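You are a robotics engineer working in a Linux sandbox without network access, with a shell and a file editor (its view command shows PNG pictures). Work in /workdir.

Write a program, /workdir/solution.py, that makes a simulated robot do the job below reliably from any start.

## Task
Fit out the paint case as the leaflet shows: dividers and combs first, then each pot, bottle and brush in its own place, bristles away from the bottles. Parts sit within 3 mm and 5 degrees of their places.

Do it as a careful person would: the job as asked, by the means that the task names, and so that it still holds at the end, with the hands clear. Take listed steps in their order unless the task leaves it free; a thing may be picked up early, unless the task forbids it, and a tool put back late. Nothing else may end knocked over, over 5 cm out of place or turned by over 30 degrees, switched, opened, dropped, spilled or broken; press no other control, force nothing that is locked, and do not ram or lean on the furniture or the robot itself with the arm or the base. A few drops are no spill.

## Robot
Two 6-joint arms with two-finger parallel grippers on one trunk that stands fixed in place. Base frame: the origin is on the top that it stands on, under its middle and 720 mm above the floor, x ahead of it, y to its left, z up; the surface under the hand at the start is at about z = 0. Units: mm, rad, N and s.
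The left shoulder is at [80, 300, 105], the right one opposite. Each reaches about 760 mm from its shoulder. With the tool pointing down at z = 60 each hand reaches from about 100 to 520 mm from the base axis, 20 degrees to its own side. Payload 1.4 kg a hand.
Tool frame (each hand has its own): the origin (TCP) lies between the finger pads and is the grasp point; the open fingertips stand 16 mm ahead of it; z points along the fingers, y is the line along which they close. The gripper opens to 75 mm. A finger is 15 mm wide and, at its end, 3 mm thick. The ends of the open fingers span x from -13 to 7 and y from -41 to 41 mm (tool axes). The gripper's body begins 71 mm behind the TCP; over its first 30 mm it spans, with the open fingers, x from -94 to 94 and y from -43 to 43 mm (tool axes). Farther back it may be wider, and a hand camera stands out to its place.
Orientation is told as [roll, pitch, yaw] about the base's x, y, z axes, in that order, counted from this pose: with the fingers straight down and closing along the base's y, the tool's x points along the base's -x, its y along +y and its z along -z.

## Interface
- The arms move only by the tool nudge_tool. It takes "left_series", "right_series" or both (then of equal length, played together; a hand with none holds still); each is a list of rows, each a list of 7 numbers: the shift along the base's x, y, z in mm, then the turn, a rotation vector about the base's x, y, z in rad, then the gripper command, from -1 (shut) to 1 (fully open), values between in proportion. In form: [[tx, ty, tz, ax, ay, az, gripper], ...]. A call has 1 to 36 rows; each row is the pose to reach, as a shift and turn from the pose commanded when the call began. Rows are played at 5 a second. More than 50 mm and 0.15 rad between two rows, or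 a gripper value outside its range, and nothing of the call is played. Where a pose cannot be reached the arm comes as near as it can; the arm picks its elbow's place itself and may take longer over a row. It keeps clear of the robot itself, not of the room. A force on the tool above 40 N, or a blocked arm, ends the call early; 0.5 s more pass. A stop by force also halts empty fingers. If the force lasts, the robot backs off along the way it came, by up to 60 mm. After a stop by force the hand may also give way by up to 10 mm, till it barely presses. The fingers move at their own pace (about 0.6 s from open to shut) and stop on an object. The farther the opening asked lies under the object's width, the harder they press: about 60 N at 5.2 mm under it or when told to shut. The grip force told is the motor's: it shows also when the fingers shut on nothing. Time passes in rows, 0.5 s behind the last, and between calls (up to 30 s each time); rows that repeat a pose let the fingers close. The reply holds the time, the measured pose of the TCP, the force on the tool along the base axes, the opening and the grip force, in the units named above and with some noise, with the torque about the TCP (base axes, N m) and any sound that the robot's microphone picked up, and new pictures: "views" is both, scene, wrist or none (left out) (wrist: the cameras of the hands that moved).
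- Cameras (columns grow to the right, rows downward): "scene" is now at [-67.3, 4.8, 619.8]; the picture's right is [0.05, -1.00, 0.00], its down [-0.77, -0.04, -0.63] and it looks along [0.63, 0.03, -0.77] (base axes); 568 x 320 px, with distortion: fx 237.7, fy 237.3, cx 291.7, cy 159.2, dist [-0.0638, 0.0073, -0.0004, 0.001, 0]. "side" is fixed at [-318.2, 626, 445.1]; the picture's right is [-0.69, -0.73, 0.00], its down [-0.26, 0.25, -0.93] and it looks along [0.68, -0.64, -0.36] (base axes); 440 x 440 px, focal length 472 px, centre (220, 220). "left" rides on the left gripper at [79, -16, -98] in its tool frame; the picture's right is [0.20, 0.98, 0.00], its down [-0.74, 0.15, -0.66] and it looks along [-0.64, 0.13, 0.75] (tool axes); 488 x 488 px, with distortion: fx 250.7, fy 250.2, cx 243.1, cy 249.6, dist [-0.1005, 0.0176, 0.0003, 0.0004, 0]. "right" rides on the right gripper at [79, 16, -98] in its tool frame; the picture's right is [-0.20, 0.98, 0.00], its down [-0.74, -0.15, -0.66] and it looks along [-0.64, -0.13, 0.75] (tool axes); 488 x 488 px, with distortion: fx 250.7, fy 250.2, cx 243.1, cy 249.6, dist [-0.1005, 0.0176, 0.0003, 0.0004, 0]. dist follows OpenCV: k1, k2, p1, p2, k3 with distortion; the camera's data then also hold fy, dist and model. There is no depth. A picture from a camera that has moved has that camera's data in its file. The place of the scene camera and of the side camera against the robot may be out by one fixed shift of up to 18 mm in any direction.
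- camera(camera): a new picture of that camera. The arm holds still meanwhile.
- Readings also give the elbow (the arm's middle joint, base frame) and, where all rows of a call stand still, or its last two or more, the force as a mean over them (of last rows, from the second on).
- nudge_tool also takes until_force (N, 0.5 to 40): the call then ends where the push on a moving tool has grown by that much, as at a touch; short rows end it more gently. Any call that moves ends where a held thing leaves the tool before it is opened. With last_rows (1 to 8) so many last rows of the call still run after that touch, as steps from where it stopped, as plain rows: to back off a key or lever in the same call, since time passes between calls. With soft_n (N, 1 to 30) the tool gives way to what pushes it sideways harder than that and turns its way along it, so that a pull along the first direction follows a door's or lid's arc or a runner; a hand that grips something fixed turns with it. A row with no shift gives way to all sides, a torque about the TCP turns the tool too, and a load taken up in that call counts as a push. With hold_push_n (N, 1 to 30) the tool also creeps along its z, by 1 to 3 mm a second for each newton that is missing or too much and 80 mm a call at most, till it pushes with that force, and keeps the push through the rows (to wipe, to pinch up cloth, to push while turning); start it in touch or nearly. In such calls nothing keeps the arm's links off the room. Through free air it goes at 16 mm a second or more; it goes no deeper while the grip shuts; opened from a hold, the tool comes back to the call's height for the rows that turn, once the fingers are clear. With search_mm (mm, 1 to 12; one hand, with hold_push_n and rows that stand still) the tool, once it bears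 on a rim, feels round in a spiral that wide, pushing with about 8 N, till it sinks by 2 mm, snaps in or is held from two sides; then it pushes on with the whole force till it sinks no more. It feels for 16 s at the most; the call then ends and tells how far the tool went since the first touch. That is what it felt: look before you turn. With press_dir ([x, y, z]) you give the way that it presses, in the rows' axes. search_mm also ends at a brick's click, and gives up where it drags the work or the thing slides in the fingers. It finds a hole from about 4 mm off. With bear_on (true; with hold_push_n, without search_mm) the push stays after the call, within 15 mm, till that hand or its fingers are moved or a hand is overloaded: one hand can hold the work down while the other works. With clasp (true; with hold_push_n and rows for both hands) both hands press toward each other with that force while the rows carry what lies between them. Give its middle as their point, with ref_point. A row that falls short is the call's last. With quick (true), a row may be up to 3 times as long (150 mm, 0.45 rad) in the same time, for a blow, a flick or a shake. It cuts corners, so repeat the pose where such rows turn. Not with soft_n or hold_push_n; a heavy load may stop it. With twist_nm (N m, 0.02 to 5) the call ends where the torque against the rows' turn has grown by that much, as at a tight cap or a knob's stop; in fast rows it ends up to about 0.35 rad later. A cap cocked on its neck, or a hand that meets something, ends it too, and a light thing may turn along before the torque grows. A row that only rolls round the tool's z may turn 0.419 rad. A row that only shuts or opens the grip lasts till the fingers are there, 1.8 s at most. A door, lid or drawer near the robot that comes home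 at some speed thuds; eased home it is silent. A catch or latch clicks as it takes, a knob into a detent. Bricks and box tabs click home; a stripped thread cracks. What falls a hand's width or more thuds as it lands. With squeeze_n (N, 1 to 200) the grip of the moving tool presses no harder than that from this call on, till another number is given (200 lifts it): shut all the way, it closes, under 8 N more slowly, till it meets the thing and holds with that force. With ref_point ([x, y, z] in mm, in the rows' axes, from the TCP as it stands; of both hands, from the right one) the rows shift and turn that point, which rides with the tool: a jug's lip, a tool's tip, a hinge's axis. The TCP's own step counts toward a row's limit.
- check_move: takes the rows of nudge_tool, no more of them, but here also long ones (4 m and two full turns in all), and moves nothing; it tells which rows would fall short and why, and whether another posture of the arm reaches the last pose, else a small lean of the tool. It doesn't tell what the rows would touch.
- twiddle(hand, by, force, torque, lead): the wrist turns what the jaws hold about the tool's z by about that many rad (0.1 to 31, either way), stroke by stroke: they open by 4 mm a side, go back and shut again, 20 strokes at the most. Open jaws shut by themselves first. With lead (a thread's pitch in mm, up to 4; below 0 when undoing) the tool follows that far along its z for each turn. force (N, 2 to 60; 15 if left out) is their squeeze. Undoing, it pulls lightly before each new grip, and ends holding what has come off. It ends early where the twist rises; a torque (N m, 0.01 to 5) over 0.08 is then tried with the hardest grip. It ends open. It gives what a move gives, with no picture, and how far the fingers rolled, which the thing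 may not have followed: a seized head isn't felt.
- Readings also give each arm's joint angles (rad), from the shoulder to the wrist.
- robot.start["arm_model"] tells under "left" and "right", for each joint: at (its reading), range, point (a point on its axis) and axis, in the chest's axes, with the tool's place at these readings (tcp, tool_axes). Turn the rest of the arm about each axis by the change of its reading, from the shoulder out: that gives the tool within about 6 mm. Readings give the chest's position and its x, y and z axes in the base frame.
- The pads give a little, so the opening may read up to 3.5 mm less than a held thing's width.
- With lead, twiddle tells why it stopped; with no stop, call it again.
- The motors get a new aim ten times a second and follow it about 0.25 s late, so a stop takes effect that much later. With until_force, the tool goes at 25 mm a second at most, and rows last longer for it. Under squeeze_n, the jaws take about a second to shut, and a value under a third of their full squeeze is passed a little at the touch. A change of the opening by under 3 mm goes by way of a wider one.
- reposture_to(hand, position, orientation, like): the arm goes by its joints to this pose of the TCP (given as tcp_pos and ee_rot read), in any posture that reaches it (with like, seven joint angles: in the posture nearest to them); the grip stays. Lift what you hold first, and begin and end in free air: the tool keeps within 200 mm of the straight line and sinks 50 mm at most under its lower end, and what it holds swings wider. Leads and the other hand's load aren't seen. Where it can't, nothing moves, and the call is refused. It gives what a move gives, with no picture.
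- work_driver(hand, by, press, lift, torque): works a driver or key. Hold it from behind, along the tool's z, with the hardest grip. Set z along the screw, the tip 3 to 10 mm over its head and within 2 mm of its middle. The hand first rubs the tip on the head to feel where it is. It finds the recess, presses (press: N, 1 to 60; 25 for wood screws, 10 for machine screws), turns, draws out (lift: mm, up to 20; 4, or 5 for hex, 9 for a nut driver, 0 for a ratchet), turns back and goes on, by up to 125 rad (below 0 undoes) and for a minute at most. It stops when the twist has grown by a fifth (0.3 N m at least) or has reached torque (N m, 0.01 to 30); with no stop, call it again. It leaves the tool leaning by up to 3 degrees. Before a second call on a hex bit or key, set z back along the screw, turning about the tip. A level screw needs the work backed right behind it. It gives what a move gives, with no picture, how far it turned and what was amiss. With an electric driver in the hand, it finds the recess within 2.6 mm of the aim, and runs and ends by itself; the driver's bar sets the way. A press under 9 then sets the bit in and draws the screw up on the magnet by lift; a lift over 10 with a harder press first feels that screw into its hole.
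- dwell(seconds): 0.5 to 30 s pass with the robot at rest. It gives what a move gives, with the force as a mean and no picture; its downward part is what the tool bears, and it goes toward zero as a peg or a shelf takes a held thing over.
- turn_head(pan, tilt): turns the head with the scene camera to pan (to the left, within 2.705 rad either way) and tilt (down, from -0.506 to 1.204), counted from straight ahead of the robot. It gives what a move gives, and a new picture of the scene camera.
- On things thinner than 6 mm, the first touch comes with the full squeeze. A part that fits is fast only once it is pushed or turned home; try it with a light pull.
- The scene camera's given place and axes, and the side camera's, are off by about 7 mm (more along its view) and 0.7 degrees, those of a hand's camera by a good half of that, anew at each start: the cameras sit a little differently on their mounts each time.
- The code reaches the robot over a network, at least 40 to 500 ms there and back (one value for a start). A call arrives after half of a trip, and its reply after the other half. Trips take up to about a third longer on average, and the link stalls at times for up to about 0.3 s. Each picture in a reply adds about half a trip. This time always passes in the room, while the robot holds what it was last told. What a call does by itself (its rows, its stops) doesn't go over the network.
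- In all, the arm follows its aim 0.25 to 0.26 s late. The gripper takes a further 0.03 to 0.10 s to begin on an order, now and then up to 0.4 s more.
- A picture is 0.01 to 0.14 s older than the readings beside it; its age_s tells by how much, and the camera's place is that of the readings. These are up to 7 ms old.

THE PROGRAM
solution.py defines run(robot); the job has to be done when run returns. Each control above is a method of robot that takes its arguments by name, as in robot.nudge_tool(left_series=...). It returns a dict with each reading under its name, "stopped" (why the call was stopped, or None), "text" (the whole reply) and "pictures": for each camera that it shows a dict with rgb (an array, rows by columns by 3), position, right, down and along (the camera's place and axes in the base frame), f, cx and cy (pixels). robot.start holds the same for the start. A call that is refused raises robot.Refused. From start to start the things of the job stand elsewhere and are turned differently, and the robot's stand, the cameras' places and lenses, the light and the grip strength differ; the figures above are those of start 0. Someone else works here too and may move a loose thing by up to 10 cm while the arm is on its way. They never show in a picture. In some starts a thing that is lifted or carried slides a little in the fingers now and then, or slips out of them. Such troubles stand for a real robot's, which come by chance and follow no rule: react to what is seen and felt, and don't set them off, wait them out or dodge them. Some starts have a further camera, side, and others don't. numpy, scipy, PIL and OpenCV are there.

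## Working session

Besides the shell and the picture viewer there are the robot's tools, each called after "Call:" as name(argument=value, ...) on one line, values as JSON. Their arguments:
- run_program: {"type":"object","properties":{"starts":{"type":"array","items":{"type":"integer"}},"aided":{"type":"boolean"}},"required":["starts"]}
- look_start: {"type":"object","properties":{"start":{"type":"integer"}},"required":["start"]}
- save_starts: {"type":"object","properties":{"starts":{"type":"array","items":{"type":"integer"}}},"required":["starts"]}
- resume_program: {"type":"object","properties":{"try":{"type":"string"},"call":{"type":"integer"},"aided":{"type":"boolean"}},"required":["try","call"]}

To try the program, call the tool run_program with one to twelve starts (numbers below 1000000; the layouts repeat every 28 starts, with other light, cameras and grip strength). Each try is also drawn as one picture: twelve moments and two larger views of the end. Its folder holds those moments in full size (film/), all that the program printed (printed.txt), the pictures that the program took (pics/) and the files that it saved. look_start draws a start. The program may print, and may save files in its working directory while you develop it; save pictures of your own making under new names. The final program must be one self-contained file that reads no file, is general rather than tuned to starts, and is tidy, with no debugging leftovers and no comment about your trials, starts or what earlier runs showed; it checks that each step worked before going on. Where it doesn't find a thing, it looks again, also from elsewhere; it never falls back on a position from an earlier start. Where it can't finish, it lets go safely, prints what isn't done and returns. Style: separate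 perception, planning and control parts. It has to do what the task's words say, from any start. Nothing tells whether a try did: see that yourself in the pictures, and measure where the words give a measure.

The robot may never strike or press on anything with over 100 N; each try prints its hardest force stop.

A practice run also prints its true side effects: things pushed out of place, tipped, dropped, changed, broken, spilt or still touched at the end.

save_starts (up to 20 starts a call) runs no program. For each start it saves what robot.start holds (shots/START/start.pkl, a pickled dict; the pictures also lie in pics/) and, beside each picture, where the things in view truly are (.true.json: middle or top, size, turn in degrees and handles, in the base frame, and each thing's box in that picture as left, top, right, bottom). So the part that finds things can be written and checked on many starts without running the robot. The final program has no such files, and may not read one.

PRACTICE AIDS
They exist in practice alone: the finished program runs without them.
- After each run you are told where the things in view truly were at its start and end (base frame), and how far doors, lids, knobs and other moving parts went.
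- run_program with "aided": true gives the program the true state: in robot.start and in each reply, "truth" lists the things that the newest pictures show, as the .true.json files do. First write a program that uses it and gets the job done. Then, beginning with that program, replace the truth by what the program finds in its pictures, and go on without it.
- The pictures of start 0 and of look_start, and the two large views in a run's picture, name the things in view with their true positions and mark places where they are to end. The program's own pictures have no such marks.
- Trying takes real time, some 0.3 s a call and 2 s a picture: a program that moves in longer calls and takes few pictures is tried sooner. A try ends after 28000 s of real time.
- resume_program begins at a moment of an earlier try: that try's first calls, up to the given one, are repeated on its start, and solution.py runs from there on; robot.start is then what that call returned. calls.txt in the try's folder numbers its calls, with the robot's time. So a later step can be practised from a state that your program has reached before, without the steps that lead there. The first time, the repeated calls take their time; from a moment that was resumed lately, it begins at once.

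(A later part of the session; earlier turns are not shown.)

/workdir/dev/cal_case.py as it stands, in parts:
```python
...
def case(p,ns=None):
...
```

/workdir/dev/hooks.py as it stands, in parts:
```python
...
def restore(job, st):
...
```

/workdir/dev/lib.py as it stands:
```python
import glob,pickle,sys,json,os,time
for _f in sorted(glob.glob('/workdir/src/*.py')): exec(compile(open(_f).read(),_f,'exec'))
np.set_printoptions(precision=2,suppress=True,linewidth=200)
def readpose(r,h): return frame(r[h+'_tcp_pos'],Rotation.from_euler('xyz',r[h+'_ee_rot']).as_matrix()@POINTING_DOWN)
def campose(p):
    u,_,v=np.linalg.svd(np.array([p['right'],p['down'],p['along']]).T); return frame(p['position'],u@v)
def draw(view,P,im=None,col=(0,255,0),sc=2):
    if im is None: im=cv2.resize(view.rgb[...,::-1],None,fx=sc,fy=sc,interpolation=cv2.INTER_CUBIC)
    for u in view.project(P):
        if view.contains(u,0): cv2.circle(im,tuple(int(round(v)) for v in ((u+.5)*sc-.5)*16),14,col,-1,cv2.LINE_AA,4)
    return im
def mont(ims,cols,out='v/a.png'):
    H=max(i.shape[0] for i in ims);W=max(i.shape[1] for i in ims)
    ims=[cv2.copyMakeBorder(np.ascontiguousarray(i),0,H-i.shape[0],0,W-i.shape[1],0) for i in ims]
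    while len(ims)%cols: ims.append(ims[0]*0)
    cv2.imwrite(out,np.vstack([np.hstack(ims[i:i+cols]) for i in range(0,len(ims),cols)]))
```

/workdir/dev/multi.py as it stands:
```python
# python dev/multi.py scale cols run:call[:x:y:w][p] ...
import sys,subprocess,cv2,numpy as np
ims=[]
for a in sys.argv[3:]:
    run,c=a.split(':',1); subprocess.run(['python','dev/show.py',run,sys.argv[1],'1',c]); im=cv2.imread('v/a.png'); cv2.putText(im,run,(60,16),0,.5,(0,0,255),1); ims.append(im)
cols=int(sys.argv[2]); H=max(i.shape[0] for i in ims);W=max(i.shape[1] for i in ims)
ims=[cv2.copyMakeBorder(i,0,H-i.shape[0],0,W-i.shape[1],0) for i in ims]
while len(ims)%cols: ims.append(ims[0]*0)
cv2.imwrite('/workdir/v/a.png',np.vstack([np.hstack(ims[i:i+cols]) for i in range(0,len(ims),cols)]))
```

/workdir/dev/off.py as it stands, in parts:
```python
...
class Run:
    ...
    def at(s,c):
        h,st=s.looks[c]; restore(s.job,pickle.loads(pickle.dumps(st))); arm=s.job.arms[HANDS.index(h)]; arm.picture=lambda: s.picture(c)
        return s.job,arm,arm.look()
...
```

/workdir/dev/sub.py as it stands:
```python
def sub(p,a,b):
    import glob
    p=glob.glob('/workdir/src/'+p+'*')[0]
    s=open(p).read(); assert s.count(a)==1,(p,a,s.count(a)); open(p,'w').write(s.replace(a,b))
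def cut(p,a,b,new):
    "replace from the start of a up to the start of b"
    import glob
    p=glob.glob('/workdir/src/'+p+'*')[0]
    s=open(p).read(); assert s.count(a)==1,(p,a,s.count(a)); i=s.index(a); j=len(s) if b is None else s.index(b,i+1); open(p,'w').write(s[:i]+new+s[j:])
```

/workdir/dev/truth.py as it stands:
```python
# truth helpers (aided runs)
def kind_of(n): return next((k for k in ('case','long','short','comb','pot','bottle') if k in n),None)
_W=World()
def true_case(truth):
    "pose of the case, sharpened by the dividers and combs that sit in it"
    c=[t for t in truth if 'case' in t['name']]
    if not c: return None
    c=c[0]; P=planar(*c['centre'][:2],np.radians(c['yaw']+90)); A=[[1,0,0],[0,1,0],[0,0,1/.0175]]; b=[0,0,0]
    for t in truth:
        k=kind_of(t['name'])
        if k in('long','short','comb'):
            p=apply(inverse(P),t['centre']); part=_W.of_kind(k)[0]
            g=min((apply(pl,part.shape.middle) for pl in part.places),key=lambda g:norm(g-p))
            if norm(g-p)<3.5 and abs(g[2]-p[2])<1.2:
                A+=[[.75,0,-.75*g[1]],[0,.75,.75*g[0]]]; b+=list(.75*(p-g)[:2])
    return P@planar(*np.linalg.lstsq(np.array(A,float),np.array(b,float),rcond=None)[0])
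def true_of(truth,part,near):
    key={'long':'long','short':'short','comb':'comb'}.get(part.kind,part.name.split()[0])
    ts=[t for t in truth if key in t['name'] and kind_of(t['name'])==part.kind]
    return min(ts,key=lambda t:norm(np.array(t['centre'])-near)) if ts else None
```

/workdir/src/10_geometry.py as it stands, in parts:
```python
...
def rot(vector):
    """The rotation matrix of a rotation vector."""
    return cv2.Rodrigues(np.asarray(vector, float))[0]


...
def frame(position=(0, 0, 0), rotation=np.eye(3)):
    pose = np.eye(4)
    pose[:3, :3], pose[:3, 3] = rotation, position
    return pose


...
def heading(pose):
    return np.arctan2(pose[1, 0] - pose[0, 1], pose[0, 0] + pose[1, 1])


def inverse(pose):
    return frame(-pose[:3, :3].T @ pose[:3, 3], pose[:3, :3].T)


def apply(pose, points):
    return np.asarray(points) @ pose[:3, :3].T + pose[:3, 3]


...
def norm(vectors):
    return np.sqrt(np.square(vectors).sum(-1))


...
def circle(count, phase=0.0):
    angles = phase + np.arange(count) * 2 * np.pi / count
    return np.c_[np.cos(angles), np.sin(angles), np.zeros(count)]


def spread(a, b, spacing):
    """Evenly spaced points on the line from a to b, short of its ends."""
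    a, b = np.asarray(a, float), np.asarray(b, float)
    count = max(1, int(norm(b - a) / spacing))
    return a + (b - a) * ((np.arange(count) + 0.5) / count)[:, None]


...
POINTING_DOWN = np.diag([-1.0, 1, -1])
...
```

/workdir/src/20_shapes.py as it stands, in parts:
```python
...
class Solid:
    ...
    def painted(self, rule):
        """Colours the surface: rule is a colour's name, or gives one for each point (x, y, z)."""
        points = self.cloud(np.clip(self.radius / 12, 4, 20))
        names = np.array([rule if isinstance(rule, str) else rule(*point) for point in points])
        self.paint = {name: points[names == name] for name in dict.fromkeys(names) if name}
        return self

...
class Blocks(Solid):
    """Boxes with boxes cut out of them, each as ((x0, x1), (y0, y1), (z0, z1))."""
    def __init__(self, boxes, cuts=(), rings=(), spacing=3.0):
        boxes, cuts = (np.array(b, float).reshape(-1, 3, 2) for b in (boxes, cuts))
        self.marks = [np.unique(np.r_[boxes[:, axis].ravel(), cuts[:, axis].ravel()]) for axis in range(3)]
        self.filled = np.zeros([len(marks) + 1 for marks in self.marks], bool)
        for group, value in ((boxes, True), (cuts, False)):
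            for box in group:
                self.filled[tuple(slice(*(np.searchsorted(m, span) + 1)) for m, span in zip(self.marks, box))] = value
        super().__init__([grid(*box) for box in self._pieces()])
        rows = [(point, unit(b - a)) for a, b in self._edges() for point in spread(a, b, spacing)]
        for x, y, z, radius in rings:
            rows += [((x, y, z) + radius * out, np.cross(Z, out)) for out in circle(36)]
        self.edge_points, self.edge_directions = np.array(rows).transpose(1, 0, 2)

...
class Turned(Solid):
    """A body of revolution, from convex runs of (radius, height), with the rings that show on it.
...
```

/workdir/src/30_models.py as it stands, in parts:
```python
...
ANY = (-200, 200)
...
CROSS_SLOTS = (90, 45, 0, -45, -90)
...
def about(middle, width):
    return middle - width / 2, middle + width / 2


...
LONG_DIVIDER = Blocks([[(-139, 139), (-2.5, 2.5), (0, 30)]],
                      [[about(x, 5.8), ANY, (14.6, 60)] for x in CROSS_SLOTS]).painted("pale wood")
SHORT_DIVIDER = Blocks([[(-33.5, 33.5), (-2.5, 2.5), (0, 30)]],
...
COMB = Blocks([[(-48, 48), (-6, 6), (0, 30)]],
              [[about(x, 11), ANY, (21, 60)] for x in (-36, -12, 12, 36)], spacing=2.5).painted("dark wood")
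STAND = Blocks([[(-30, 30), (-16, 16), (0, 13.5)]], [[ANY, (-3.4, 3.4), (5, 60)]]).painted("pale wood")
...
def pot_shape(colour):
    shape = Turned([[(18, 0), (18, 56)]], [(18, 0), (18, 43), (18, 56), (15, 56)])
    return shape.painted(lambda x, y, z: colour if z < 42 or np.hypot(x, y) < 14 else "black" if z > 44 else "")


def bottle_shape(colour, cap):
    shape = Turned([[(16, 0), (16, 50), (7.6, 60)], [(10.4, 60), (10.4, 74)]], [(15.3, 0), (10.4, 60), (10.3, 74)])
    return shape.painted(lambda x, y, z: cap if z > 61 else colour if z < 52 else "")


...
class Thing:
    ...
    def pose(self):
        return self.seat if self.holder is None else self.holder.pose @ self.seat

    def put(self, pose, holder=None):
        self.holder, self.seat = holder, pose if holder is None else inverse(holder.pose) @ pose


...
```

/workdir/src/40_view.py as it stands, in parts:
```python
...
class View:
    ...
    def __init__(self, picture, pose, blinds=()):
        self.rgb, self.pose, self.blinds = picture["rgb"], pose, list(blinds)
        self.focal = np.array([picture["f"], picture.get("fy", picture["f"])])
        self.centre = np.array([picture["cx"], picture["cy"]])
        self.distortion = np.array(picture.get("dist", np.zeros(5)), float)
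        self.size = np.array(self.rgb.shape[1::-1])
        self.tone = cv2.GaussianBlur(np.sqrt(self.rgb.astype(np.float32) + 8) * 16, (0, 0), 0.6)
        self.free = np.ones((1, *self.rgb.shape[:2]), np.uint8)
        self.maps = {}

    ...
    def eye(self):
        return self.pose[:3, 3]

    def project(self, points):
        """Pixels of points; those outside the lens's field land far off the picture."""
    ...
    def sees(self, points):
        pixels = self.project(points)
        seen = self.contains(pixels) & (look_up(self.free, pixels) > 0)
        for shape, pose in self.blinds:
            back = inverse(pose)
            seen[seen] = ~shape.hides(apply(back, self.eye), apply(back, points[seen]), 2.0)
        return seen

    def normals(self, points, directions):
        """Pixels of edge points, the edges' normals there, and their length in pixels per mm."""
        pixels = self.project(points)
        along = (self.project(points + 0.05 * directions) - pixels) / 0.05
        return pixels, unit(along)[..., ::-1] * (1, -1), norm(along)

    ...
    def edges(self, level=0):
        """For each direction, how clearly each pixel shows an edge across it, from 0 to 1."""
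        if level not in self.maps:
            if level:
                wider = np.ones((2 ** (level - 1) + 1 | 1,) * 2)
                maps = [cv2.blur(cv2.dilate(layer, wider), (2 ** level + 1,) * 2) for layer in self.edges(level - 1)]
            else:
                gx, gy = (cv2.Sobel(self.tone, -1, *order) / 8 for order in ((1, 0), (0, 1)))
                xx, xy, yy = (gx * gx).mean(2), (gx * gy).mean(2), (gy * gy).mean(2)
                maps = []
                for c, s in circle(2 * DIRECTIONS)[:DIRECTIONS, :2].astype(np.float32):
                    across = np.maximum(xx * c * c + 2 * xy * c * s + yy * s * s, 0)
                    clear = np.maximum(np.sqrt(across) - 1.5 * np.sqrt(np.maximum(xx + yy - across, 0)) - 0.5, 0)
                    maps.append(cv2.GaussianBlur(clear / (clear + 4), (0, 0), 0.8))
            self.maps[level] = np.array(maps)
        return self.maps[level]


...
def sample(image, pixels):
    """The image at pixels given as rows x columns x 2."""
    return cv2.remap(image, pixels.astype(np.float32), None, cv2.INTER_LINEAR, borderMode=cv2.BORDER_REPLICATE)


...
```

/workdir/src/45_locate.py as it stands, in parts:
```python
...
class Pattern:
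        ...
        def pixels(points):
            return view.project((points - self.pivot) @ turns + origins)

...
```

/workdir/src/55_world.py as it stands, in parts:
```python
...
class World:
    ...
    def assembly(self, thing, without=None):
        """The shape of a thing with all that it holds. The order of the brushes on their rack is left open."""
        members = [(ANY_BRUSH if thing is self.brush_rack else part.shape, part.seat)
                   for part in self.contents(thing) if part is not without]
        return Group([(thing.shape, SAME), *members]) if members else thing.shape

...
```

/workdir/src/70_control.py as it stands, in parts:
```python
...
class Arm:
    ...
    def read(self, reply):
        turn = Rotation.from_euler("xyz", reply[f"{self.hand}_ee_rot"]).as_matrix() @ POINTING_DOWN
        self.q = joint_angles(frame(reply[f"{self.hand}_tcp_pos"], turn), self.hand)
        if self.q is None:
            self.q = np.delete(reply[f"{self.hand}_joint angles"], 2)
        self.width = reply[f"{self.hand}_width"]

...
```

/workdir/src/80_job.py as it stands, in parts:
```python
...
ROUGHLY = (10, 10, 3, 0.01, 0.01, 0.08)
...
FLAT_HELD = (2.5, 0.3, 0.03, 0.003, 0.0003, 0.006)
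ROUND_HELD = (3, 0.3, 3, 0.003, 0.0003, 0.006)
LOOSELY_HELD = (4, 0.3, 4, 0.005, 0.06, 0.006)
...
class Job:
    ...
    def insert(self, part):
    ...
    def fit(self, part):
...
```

```bash
cd /workdir && export OMP_NUM_THREADS=1 OPENBLAS_NUM_THREADS=1 && cat > /tmp/t.py <<'EOF'
exec(open('dev/off.py').read()); exec(open('dev/truth.py').read())
import re
for d in sorted(glob.glob('runs/024_*')):
    R=Run(d.split('/')[-1]); job=R.job; by={p.name:p for p in job.world.parts}; out=[]
    for l in open(d+'/log.txt'):
        m=re.match(r'(\d+) checkpoint lined up (.*pot) wall',l)
        if m:
            c=int(m[1]); restore(job,d+'/state_%s.pkl'%c); p=by[m[2]]; arm=p.holder; tr=R.R[c]['truth']; C=true_case(tr)
            if C is None: continue
            T=inverse(job.world.case.pose)@arm.pose; est=apply(T@p.seat,p.shape.middle); t=true_of(tr,p,apply(C,est))
            e=apply(inverse(C),t['centre'])-est; yaw=heading(T@frame(rotation=POINTING_DOWN))
            out.append('%s%d y%d %s'%(arm.hand[0],c,np.degrees(yaw),(rot(-yaw*Z)@e).round(1)))
    print(d[-7:],' | '.join(out))
EOF
python /tmp/t.py
```

```text
_start1 l200 y14 [-2.5  0.   0.9] | l219 y59 [-1.5 -0.3  0.9] | l238 y74 [-1.2  0.1  1.2] | l257 y-59 [-2.  -0.5  0.8]
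start10 r168 y45 [-2.4  0.7  0.6] | r186 y59 [-2.1  0.4  0.8] | r203 y59 [-1.1 -0.1 -0.5] | r222 y74 [-1.5 -0.7 -0. ] | r240 y-74 [-1.   0.5 -0.4] | r257 y74 [-1.8 -1.2  0.9] | r276 y74 [-0.9 -0.8 -0.1]
start11 r168 y29 [-2.8 -0.1  1.1] | r187 y59 [-1.   0.1  0.1] | r202 y75 [-2.7  0.1  0.7] | r219 y74 [-1.6  0.4  0.4] | r236 y74 [-2.7  0.5  0.9] | r257 y74 [-2.9  0.   1.2] | r274 y74 [-1.4  0.2  0.4] | r293 y59 [-2.2  0.6  0. ]
start12 
_start2 l175 y0 [-1.2  0.7  1.2] | l233 y-15 [-1.1 -0.6  1.2] | l248 y-60 [-3.3  0.4  1.1] | l265 y-60 [-2.2  0.4  0.8] | r294 y58 [-5.5  0.7  2.5]
_start3 r185 y-75 [-0.8 -1.1  0.7] | r202 y45 [-3.   0.9  2.3] | r219 y59 [-0.6 -0.5 -0.3] | r235 y74 [-0.6  0.4 -0.2] | r252 y74 [-2.3 -0.1  1.6] | r267 y74 [-0.4 -0.2 -0.2] | r283 y74 [-1.1 -0.7 -0.1] | r297 y74 [ 0.1 -0.1  0.4] | r315 y74 [-1.  -0.2 -0.2]
_start4 l172 y0 [-0.9 -0.1  0.5] | l186 y-60 [-1.5 -0.2  1.3] | l201 y-45 [-1.  -0.6  0.4] | l271 y-45 [-0.7  0.2  0.8] | l291 y-30 [-2.1  0.1  0.8]
_start5 l185 y14 [-0.3 -0.5  0.2] | l200 y59 [-1.9 -0.8  1.2] | l217 y-59 [-2.5 -0.5  1.6] | l232 y-15 [-1.4 -1.  -0. ]
_start6 
_start7 l182 y0 [-0.3 -0.5  0.7] | l198 y-45 [-1.6 -0.6  1.5] | l215 y-60 [-1.8  0.1  0.8] | l230 y-60 [-1.4 -0.3  1. ]
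_start8 l180 y0 [-1.8 -0.9  2.5] | l196 y-45 [-1.  -0.9  1.1] | r261 y44 [-1.1 -0.7 -0.5] | r277 y59 [-2.  -0.  -0.9] | r294 y59 [-0.9 -0.5 -0.6] | r311 y74 [-2.  -0.1  0.7]
_start9 l189 y30 [-2.6  0.3  1.4] | l209 y74 [-1.7  0.1  0.4] | l227 y74 [-1.9 -0.5  1. ] | l245 y-44 [-0.3  0.2  0.3] | l262 y-45 [-1.1 -0.1  0.8] | l280 y-44 [-1.3  0.5  0.8]
```

```bash
cd /workdir && export OMP_NUM_THREADS=1 OPENBLAS_NUM_THREADS=1 && cat > dev/harness.py <<'EOF'
# collects the line-up pictures of aided runs, with the state before and after, and the truth
exec(open('dev/off.py').read()); exec(open('dev/truth.py').read())
import re
def lineups(run,kinds,every=1):
    n=0
    for d in sorted(glob.glob('/workdir/runs/'+run+'_*')):
        R=Run(d.split('/')[-1]); job=R.job; by={p.name:p for p in job.world.parts}
        for l in open(d+'/log.txt'):
            m=re.match(r'(\d+) checkpoint lined up (.*) wall',l)
            if m and by[m[2]].kind in kinds and int(m[1]) in R.looks:
                n+=1
                if n%every: continue
                c=int(m[1]); p=by[m[2]]; tr=R.R[c]['truth']; C=true_case(tr)
                job,arm,view=R.at(c); before=(p.seat.copy(),job.world.case.pose.copy()); restore(job,d+'/state_%s.pkl'%c)
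                est=apply(inverse(job.world.case.pose)@p.pose,p.shape.middle); t=None if C is None else true_of(tr,p,apply(C,est))
                if t or p.kind=='brush': yield d[-7:]+':%d'%c,R,c,job,arm,view,p,before,t and apply(inverse(C),t['centre'])
def error(job,arm,p,true):
    T=inverse(job.world.case.pose)@arm.pose; yaw=heading(T@frame(rotation=POINTING_DOWN))
    return rot(-yaw*Z)@(true-apply(T@p.seat,p.shape.middle))
EOF
cat > /tmp/t.py <<'EOF'
exec(open('dev/harness.py').read())
GAM=[1.]
def find_edges(image, pixels, normals, reach, rising=False):
    step = 0.5 if reach <= 4 else 1.0
    offsets = np.arange(-reach - 2 * step, reach + 2.1 * step, step)
    line = pixels[:, None] + offsets[:, None] * normals[:, None]
    along = normals[:, None, ::-1] * (1, -1)
    profile = np.mean([sample(image, line + shift * along) for shift in (-1.5, 0, 1.5)], 0)
    g=GAM[0]; level=profile.mean(1,keepdims=True)
    slope = (profile[:, 2:] - profile[:, :-2]) / (2 * step) * (8/g)*level**(0.5/g-1)
    strength = np.sqrt((slope ** 2).mean(2))
    before, middle, after = strength[:, :-2], strength[:, 1:-1], strength[:, 2:]
    peak = (middle >= before) & (middle > after) & (middle > 1.5)
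    merit = peak * middle / (middle + 5) * np.exp(-0.5 * (offsets[2:-2] / (0.7 * reach)) ** 2)
    best = np.arange(len(pixels)), merit.argmax(1)
    a, b, c, found = before[best], middle[best], after[best], peak[best]
    return offsets[2:-2][best[1]] + found * step * 0.5 * (a - c) / np.minimum(a - 2 * b + c, -1e-6), b * found
E=collections.defaultdict(list)
for tag,R,c,job,arm,view,p,before,true in lineups('024',sys.argv[1].split(','),int(sys.argv[2])):
    w=job.world; seat,case=p.seat.copy(),w.case.pose.copy(); fixed=view.blinds
    for g in (.5,1,1.5,2.2):
        GAM[0]=g; view.tone=cv2.GaussianBlur((view.rgb.astype(np.float32)+8)**g,(0,0),.6); p.seat=seat; w.case.put(case); view.blinds=fixed
        s=fit(view,p.shape,p.pose,np.array(ROUND_HELD if p.round else FLAT_HELD),np.zeros(6)); p.put(s.pose,arm)
        view.blinds=fixed+[(p.shape,p.pose)]
        k=fit(view,w.assembly(w.case),w.case.pose,np.array(ROUGHLY),np.zeros(6)); w.case.put(k.pose)
        E[p.kind,g].append(np.r_[error(job,arm,p,true),s.edges,k.edges])
for k,a in E.items(): a=np.array(a); print(k,len(a),a.mean(0),a[:,:3].std(0))
EOF
(python /tmp/t.py pot 1 > /tmp/a.txt 2>&1 &  python /tmp/t.py short,comb,bottle,long 1; wait; cat /tmp/a.txt)
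```

```text
('long', 0.5) 18 [-0.69 -0.36  0.62  0.86  0.96] [0.86 0.5  1.36]
('long', 1) 18 [-0.72 -0.37  0.66  0.86  0.95] [0.84 0.5  1.37]
('long', 1.5) 18 [-0.71 -0.34  0.7   0.86  0.95] [0.87 0.52 1.4 ]
('long', 2.2) 18 [-0.77 -0.29  0.71  0.85  0.93] [0.91 0.54 1.45]
('short', 0.5) 47 [-0.3  -0.09  0.07  0.91  0.9 ] [1.31 0.45 1.32]
('short', 1) 47 [-0.38 -0.13  0.09  0.91  0.89] [1.32 0.45 1.33]
('short', 1.5) 47 [-0.45 -0.16  0.1   0.91  0.88] [1.35 0.44 1.34]
('short', 2.2) 47 [-0.56 -0.19  0.09  0.91  0.87] [1.35 0.44 1.37]
('comb', 0.5) 16 [-0.72 -0.01  1.33  0.87  0.9 ] [0.89 0.4  0.91]
('comb', 1) 16 [-0.71 -0.06  1.35  0.86  0.89] [0.91 0.42 0.91]
('comb', 1.5) 16 [-0.62 -0.1   1.37  0.87  0.87] [1.15 0.44 0.91]
('comb', 2.2) 16 [-0.63 -0.16  1.4   0.86  0.85] [1.14 0.48 0.9 ]
('bottle', 0.5) 9 [ 1.03  0.11 -3.97  0.78  0.86] [1.52 0.34 4.94]
('bottle', 1) 9 [ 0.74  0.08 -3.85  0.77  0.86] [1.44 0.32 4.88]
('bottle', 1.5) 9 [ 0.49  0.03 -3.79  0.77  0.85] [1.26 0.32 4.86]
('bottle', 2.2) 9 [ 0.21 -0.08 -3.72  0.76  0.84] [1.26 0.31 4.92]
('pot', 0.5) 58 [-1.64 -0.13  0.69  0.81  0.86] [0.98 0.55 0.8 ]
('pot', 1) 58 [-1.5  -0.13  0.6   0.82  0.86] [0.8  0.56 0.69]
('pot', 1.5) 58 [-1.45 -0.12  0.56  0.83  0.84] [0.75 0.56 0.64]
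('pot', 2.2) 58 [-1.42 -0.11  0.57  0.83  0.82] [0.77 0.56 0.6 ]
```

```bash
cd /workdir && export OMP_NUM_THREADS=1 OPENBLAS_NUM_THREADS=1 && python dev/multi.py 4 3 024_start11:202:180:200:130 024_start9:209:180:200:130 024_start2:294:180:200:130
```

```text
(no output)
```

View /workdir/v/a.png

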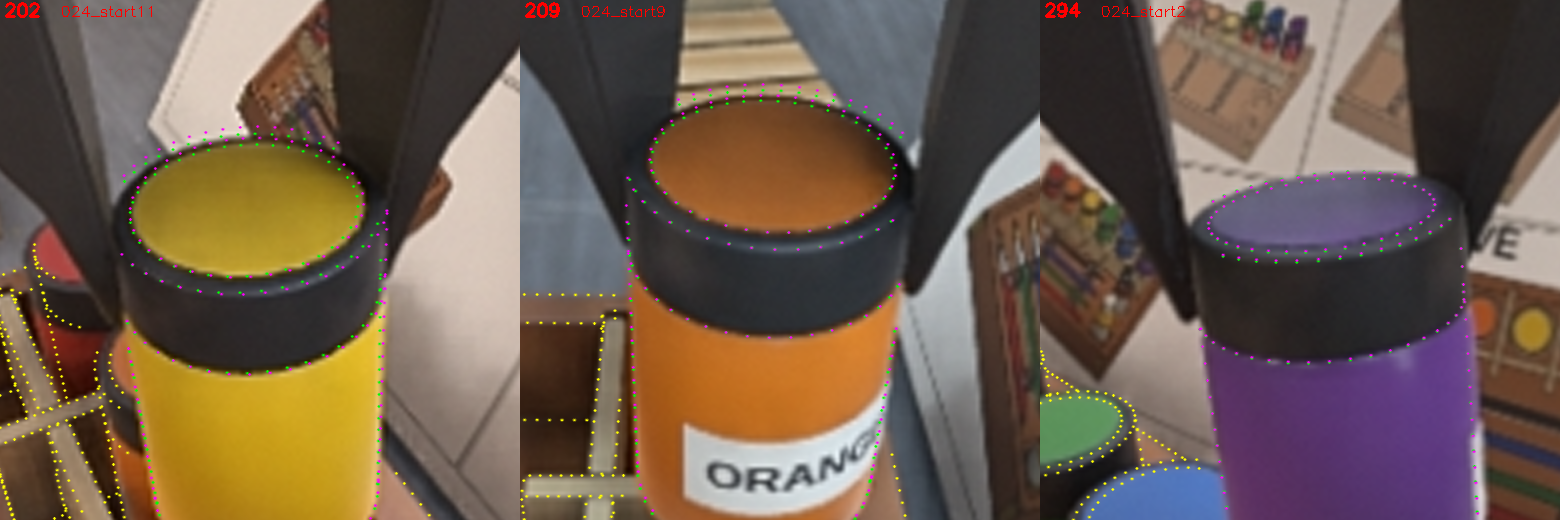

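```bash
cd /workdir && export OMP_NUM_THREADS=1 OPENBLAS_NUM_THREADS=1 && cat > /tmp/ed.py <<'EOF'
import sys; sys.path.insert(0,'/workdir/dev')
from sub import *
sub('40','''        self.tone = cv2.GaussianBlur(np.sqrt(self.rgb.astype(np.float32) + 8) * 16, (0, 0), 0.6)
''','''        self.tone = cv2.GaussianBlur(self.rgb.astype(np.float32) + 8, (0, 0), 0.6)
''')
sub('40','cv2.Sobel(self.tone, -1, *order) / 8 for','cv2.Sobel(np.sqrt(self.tone), -1, *order) * 2 for')
sub('40','''    slope = (profile[:, 2:] - profile[:, :-2]) / (2 * step)
''','''    slope = (profile[:, 2:] - profile[:, :-2]) * 4 / step / np.sqrt(profile.mean(1, keepdims=True))
''')
EOF
python /tmp/ed.py; cat > dev/potfit.py <<'EOF'
exec(open('dev/harness.py').read())
KIND=sys.argv[1]
def model(v,eye):
    "edge points, directions, class; v = shape parameters"
    P,D,K=[],[],[]; az=np.arctan2(eye[1],eye[0])
    def ring(r,z,lo,hi,k,n=20):
        a=az+np.linspace(lo,hi,n); o=np.c_[np.cos(a),np.sin(a),0*a]; P.append(r*o+z*Z); D.append(np.cross(Z,o)); K.extend([k]*n)
    def side(r,z0,z1,k,n):
        for s in(-1,1):
            o=circle(1,az+s*np.arccos(r/np.hypot(*eye[:2])))[0]; P.append(r*o+np.linspace(z0,z1,n)[:,None]*Z); D.append(np.tile(Z,(n,1))); K.extend([k]*n)
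    if KIND=='pot':
        rb,rl,zl,rt,rd,zd,r0=v
        side(rb,4,40,0,14); side(rl,45,53,1,4); ring(rl,zl,-1.2,1.2,2); ring(rt,55.5,1.9,2*np.pi-1.9,3); ring(rd,zd,0,2*np.pi,4,40); ring(r0,0.5,-1.2,1.2,5)
    else:
        rb,rl,zl,rt,r0=v
        side(rb,4,46,0,16); side(rl,62,72,1,5); ring(rl,zl,-1.2,1.2,2); ring(rt,73.7,1.9,2*np.pi-1.9,3); ring(r0,0.5,-1.2,1.2,5)
    return np.vstack(P),np.vstack(D),np.array(K)
data=[]
def add(job,arm,view,p,true,grp):
    w=job.world; view.blinds=view.blinds[:1]+([(p.shape,p.pose)] if p.holder is arm else [])
    k=fit(view,w.assembly(w.case),w.case.pose,np.array(ROUGHLY),np.zeros(6))
    if k.edges<.75: return
    w.case.put(k.pose); view.blinds=view.blinds[:1]+[(w.assembly(w.case,p),k.pose)]
    pose=frame(apply(k.pose,true),p.pose[:3,:3])@frame(-p.shape.middle); data.append([view,pose,np.zeros(3),grp])
for tag,R,c,job,arm,view,p,before,true in lineups('024',[KIND]):
    add(job,arm,view,p,true,0)
    c2=min([k for k in R.looks if k>c],default=None)
    if c2:
        job,arm,view=R.at(c2)
        if p.holder is job.world.case:
            tr=R.R[c2]['truth']; C=true_case(tr)
            if C is not None: add(job,arm,view,p,apply(inverse(C),true_of(tr,p,p.pose[:3,3])['centre']),1)
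v=np.array([18,18,43,17.5,15,56,17.7] if KIND=='pot' else [16,10.4,60,10.2,15.3],float); n=len(v)
for it,reach in enumerate((4,4,3,3,2,2,2,1.5,1.5)):
    H=np.eye(n)*.1; b=np.zeros(n); keep=[]
    for d in data:
        view,pose,t,grp=d; pose=frame(t)@pose; eye=apply(inverse(pose),view.eye); P,D,K=model(v,eye); W=apply(pose,P); ok=view.sees(W)
        px,nr,_=view.normals(W,D@pose[:3,:3].T); off,st=find_edges(view.tone,px,nr,reach); wt=ok*st/(st+5)/(1+(off/(.5*reach))**2)**2
        Jt=np.stack([((view.project(W+.01*e)-px)*nr).sum(1)/.01 for e in np.eye(3)],1)
        Jv=np.stack([((view.project(apply(pose,model(v+.01*e,eye)[0]))-px)*nr).sum(1)/.01 for e in np.eye(n)],1)
        A=(Jt.T*wt)@Jt+np.eye(3)/.7**2*3; B=(Jt.T*wt)@Jv; g=(Jt.T*wt)@off-t/.7**2*3
        H+=(Jv.T*wt)@Jv-B.T@np.linalg.solve(A,B); b+=(Jv.T*wt)@off-B.T@np.linalg.solve(A,g); keep.append((A,B,g,K,ok,wt,off))
    dv=np.linalg.solve(H,b); v+=dv
    for d,k in zip(data,keep): d[2]=d[2]+np.linalg.solve(k[0],k[2]-k[1]@dv)
    print(v)
for grp in(0,1):
    e=np.array([rot(-np.arctan2(*(d[1][:3,3]-d[0].eye)[1::-1])*Z)@d[2] for d in data if d[3]==grp]); print(grp,len(e),e.mean(0),e.std(0))
K,ok,wt,off=[np.concatenate([k[i] for k in keep]) for i in(3,4,5,6)]
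for k in np.unique(K): m=(K==k)&ok; print(k,m.sum(),'w %.2f'%wt[m].mean(),'rms %.2f'%np.sqrt(np.average(off[m]**2,weights=wt[m])))
EOF
(python dev/potfit.py bottle > /tmp/a.txt 2>&1 &  python dev/potfit.py pot; wait; cat /tmp/a.txt)
```

```text
[18.06 17.96 43.37 17.44 14.96 56.29 17.41]
[18.1  17.86 43.36 17.51 14.94 56.46 17.34]
[18.12 17.78 43.31 17.65 14.92 56.5  17.29]
[18.13 17.74 43.27 17.7  14.91 56.5  17.27]
[18.14 17.71 43.27 17.79 14.89 56.48 17.24]
[18.15 17.7  43.27 17.82 14.88 56.46 17.23]
[18.15 17.7  43.26 17.83 14.87 56.45 17.23]
[18.16 17.7  43.29 17.86 14.87 56.46 17.2 ]
[18.16 17.69 43.3  17.87 14.86 56.45 17.2 ]
0 57 [0.08 0.11 0.12] [0.27 0.42 0.29]
1 56 [0.05 0.03 0.04] [0.18 0.33 0.15]
0 2416 w 0.51 rms 0.31
1 624 w 0.42 rms 0.37
2 2225 w 0.63 rms 0.23
3 2000 w 0.50 rms 0.29
4 4508 w 0.58 rms 0.24
5 1140 w 0.44 rms 0.37
[16.09 10.42 60.17 10.49 15.39]
[16.13 10.42 60.16 10.52 15.45]
[16.13 10.43 60.18 10.53 15.45]
[16.14 10.44 60.19 10.53 15.44]
[16.13 10.44 60.22 10.57 15.41]
[16.13 10.44 60.23 10.57 15.4 ]
[16.13 10.44 60.24 10.57 15.39]
[16.12 10.44 60.28 10.61 15.35]
[16.11 10.44 60.3  10.63 15.33]
0 9 [ 0.14 -0.07  0.48] [0.25 0.27 0.35]
1 6 [0.03 0.04 0.01] [0.11 0.37 0.16]
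0 314 w 0.43 rms 0.37
1 150 w 0.49 rms 0.32
2 300 w 0.63 rms 0.21
3 289 w 0.57 rms 0.27
5 180 w 0.42 rms 0.37
```

```bash
cd /workdir && export OMP_NUM_THREADS=1 OPENBLAS_NUM_THREADS=1 && cat > /tmp/ed.py <<'EOF'
import sys; sys.path.insert(0,'/workdir/dev')
from sub import *
cut('30','    shape = Turned([[(18, 0), (18, 56)]]','    return shape.painted','''    shape = Turned([[(17.2, 0), (18.1, 2.5), (18.1, 41), (17.7, 43)], [(17.7, 43), (17.7, 55.5), (14.8, 56.4)]],
                   [(17.3, 0.4), (17.72, 43.3), (17.8, 55.5), (14.87, 56.45)])
''')
sub('30','[[(16, 0), (16, 50), (7.6, 60)], [(10.4, 60), (10.4, 74)]], [(15.3, 0), (10.4, 60), (10.3, 74)]','[[(15.2, 0), (16.1, 2.5), (16.1, 50), (7.6, 60)], [(10.4, 60), (10.4, 74)]],\n                   [(15.4, 0.4), (10.45, 60.2), (10.5, 73.8)]')
sub('20','for point in spread(a, b, spacing)]','for point in spread(a, b, min(spacing, norm(b - a) / 4.5))]')
EOF
python /tmp/ed.py; cat > /tmp/t.py <<'EOF'
exec(open('dev/harness.py').read())
E=collections.defaultdict(list)
for tag,R,c,job,arm,view,p,before,true in lineups('024',sys.argv[1].split(','),int(sys.argv[2])):
    w=job.world; seat,case=p.seat.copy(),w.case.pose.copy(); fixed=view.blinds
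    view.blinds=fixed+[(p.shape,p.pose)]
    k=fit(view,w.assembly(w.case),w.case.pose,np.array(ROUGHLY),np.zeros(6)); w.case.put(k.pose); view.blinds=fixed
    for name,d in dict(z0=(2.5,.3,.03,.003,.0003,.006),z1=(2.5,.3,.3,.003,.0003,.006),z3=(3,.3,3,.003,.0003,.006),p=(3,.3,3,.003,.003,.006),y=(3,.05,3,.003,.0003,.006),loose=LOOSELY_HELD).items():
        p.seat=seat
        s=fit(view,p.shape,p.pose,np.array(d),np.zeros(6)); p.put(s.pose,arm)
        E[p.kind,name].append(np.r_[error(job,arm,p,true),s.edges,k.edges])
for k,a in E.items(): a=np.array(a); print(k,len(a),np.median(a,0),a[:,:3].std(0))
EOF
(python /tmp/t.py pot 1 > /tmp/a.txt 2>&1 &  python /tmp/t.py short,comb,bottle,long 1; wait; cat /tmp/a.txt)
```

```text
('long', 'z0') 18 [-0.43 -0.45  0.35  0.86  0.96] [0.85 0.48 1.37]
('long', 'z1') 18 [-0.45 -0.45  0.36  0.87  0.96] [0.86 0.49 1.37]
('long', 'z3') 18 [-0.66 -0.42  0.76  0.87  0.96] [0.98 0.52 1.61]
('long', 'p') 18 [-0.67 -0.42  0.77  0.87  0.96] [0.96 0.52 1.59]
('long', 'y') 18 [-0.64 -0.45  0.76  0.87  0.96] [0.81 0.47 1.38]
('long', 'loose') 18 [-0.82 -0.47  1.11  0.91  0.96] [0.88 0.52 1.2 ]
('short', 'z0') 47 [-0.39 -0.11  0.47  0.92  0.89] [1.33 0.45 1.34]
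('short', 'z1') 47 [-0.42 -0.12  0.52  0.92  0.89] [1.29 0.45 1.32]
('short', 'z3') 47 [-1.08 -0.23  1.2   0.93  0.89] [1.05 0.44 1.15]
('short', 'p') 47 [-1.14 -0.23  1.19  0.93  0.89] [1.05 0.44 1.15]
('short', 'y') 47 [-0.38 -0.09  0.35  0.92  0.89] [1.12 0.43 1.16]
('short', 'loose') 47 [-1.18 -0.24  0.97  0.93  0.89] [1.02 0.43 1.06]
('comb', 'z0') 16 [-0.62  0.03  1.46  0.89  0.88] [0.95 0.42 0.9 ]
('comb', 'z1') 16 [-0.63  0.03  1.47  0.89  0.88] [1.04 0.41 0.83]
('comb', 'z3') 16 [-0.78 -0.04  1.49  0.89  0.88] [0.68 0.39 0.59]
('comb', 'p') 16 [-0.78 -0.04  1.48  0.89  0.88] [0.68 0.39 0.6 ]
('comb', 'y') 16 [-0.72  0.04  1.42  0.9   0.88] [0.74 0.42 0.59]
('comb', 'loose') 16 [-0.8  -0.06  1.46  0.89  0.88] [0.61 0.39 0.7 ]
('bottle', 'z0') 9 [ 0.03  0.12 -1.02  0.83  0.86] [1.53 0.3  4.82]
('bottle', 'z1') 9 [ 0.    0.15 -0.89  0.84  0.86] [1.58 0.3  4.86]
('bottle', 'z3') 9 [ 0.08  0.12 -0.95  0.82  0.86] [1.5  0.32 4.92]
('bottle', 'p') 9 [ 0.08  0.13 -0.93  0.83  0.86] [1.48 0.32 4.92]
('bottle', 'y') 9 [-0.14  0.1  -0.68  0.81  0.86] [1.34 0.3  4.91]
('bottle', 'loose') 9 [ 0.01  0.13 -1.13  0.82  0.86] [1.4 0.3 4.9]
('pot', 'z0') 58 [-0.93 -0.15  0.53  0.85  0.87] [1.12 0.52 0.75]
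('pot', 'z1') 58 [-0.78 -0.14  0.4   0.87  0.87] [0.85 0.52 0.69]
('pot', 'z3') 58 [-0.32 -0.1  -0.19  0.89  0.87] [0.54 0.5  0.48]
('pot', 'p') 58 [-0.31 -0.11 -0.2   0.89  0.87] [0.53 0.5  0.47]
('pot', 'y') 58 [-0.39 -0.15 -0.05  0.89  0.87] [0.54 0.51 0.49]
('pot', 'loose') 58 [-0.23 -0.1  -0.28  0.91  0.87] [0.47 0.49 0.44]
```

```bash
cd /workdir && export OMP_NUM_THREADS=1 OPENBLAS_NUM_THREADS=1 && cat > /tmp/t.py <<'EOF'
exec(open('dev/harness.py').read())
def shr(kind,d,e):
    g=lambda b,s:np.array(b,float)+s*np.array([[d,-d],[e,-e],[d,-d]])
    if kind=='short': return Blocks([g([(-33.5, 33.5), (-2.5, 2.5), (0, 30)],1)],[g([about(-18.5, 5.8), ANY, (-9, 15.4)],-1)], spacing=2).painted('pale wood')
    if kind=='comb': return Blocks([g([(-48, 48), (-6, 6), (0, 30)],1)],[g([about(x, 11), ANY, (21, 60)],-1) for x in (-36, -12, 12, 36)], spacing=2.5).painted("dark wood")
    return Blocks([g([(-139, 139), (-2.5, 2.5), (0, 30)],1)],[g([about(x, 5.8), ANY, (14.6, 60)],-1) for x in CROSS_SLOTS]).painted("pale wood")
M={(k,d,e):shr(k,d,e) for k in sys.argv[1].split(',') for d,e in ((0,0),(0,.1),(.1,.1),(.2,.1),(.2,.2),(0,.2))}
E=collections.defaultdict(list)
for tag,R,c,job,arm,view,p,before,true in lineups('024',sys.argv[1].split(','),int(sys.argv[2])):
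    w=job.world; seat,case=p.seat.copy(),w.case.pose.copy(); fixed=view.blinds
    view.blinds=fixed+[(p.shape,p.pose)]
    k=fit(view,w.assembly(w.case),w.case.pose,np.array(ROUGHLY),np.zeros(6)); w.case.put(k.pose); view.blinds=fixed
    for key,shape in M.items():
        if key[0]!=p.kind: continue
        p.seat=seat
        for _ in range(2): s=fit(view,shape,p.pose,np.array(LOOSELY_HELD),np.zeros(6)); p.put(s.pose,arm)
        E[key].append(np.r_[error(job,arm,p,true),s.edges,k.edges])
for k,a in E.items(): a=np.array(a); print(k,len(a),np.median(a,0),a[:,:3].std(0))
EOF
(python /tmp/t.py short 1 > /tmp/a.txt 2>&1 &  python /tmp/t.py comb,long 1; wait; cat /tmp/a.txt)
```

```text
('long', 0, 0) 18 [-0.91 -0.49  1.42  0.9   0.96] [0.8  0.54 1.36]
('long', 0, 0.1) 18 [-0.18 -0.26  0.8   0.92  0.96] [0.61 0.47 1.02]
('long', 0.1, 0.1) 18 [-0.34 -0.23  0.6   0.93  0.96] [0.58 0.45 0.96]
('long', 0.2, 0.1) 18 [-0.3  -0.24  0.43  0.92  0.96] [0.58 0.44 0.93]
('long', 0.2, 0.2) 18 [ 0.07 -0.25 -0.48  0.93  0.96] [0.51 0.46 0.5 ]
('long', 0, 0.2) 18 [-0.1  -0.25 -0.33  0.93  0.96] [1.13 0.47 0.59]
('comb', 0, 0) 16 [-0.86 -0.08  1.56  0.89  0.88] [0.59 0.38 0.71]
('comb', 0, 0.1) 16 [-0.55  0.02  0.95  0.91  0.88] [0.64 0.37 0.63]
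('comb', 0.1, 0.1) 16 [-0.36  0.05  0.69  0.9   0.88] [0.64 0.37 0.66]
('comb', 0.2, 0.1) 16 [-0.26  0.01  0.71  0.87  0.88] [0.29 0.42 0.6 ]
('comb', 0.2, 0.2) 16 [ 0.15  0.11 -0.13  0.88  0.88] [0.28 0.43 0.43]
('comb', 0, 0.2) 16 [-0.22  0.09  0.55  0.9   0.88] [0.64 0.37 0.57]
('short', 0, 0) 47 [-1.59 -0.34  1.39  0.94  0.89] [0.98 0.43 1.06]
('short', 0, 0.1) 47 [-0.92 -0.18  0.42  0.94  0.89] [1.01 0.42 0.94]
('short', 0.1, 0.1) 47 [-0.73 -0.15  0.29  0.94  0.89] [0.95 0.42 0.9 ]
('short', 0.2, 0.1) 47 [-0.45 -0.11  0.13  0.94  0.89] [0.88 0.41 0.88]
('short', 0.2, 0.2) 47 [ 0.16  0.04 -0.64  0.93  0.89] [0.89 0.42 0.86]
('short', 0, 0.2) 47 [-0.27 -0.02 -0.36  0.92  0.89] [1.11 0.42 0.89]
```

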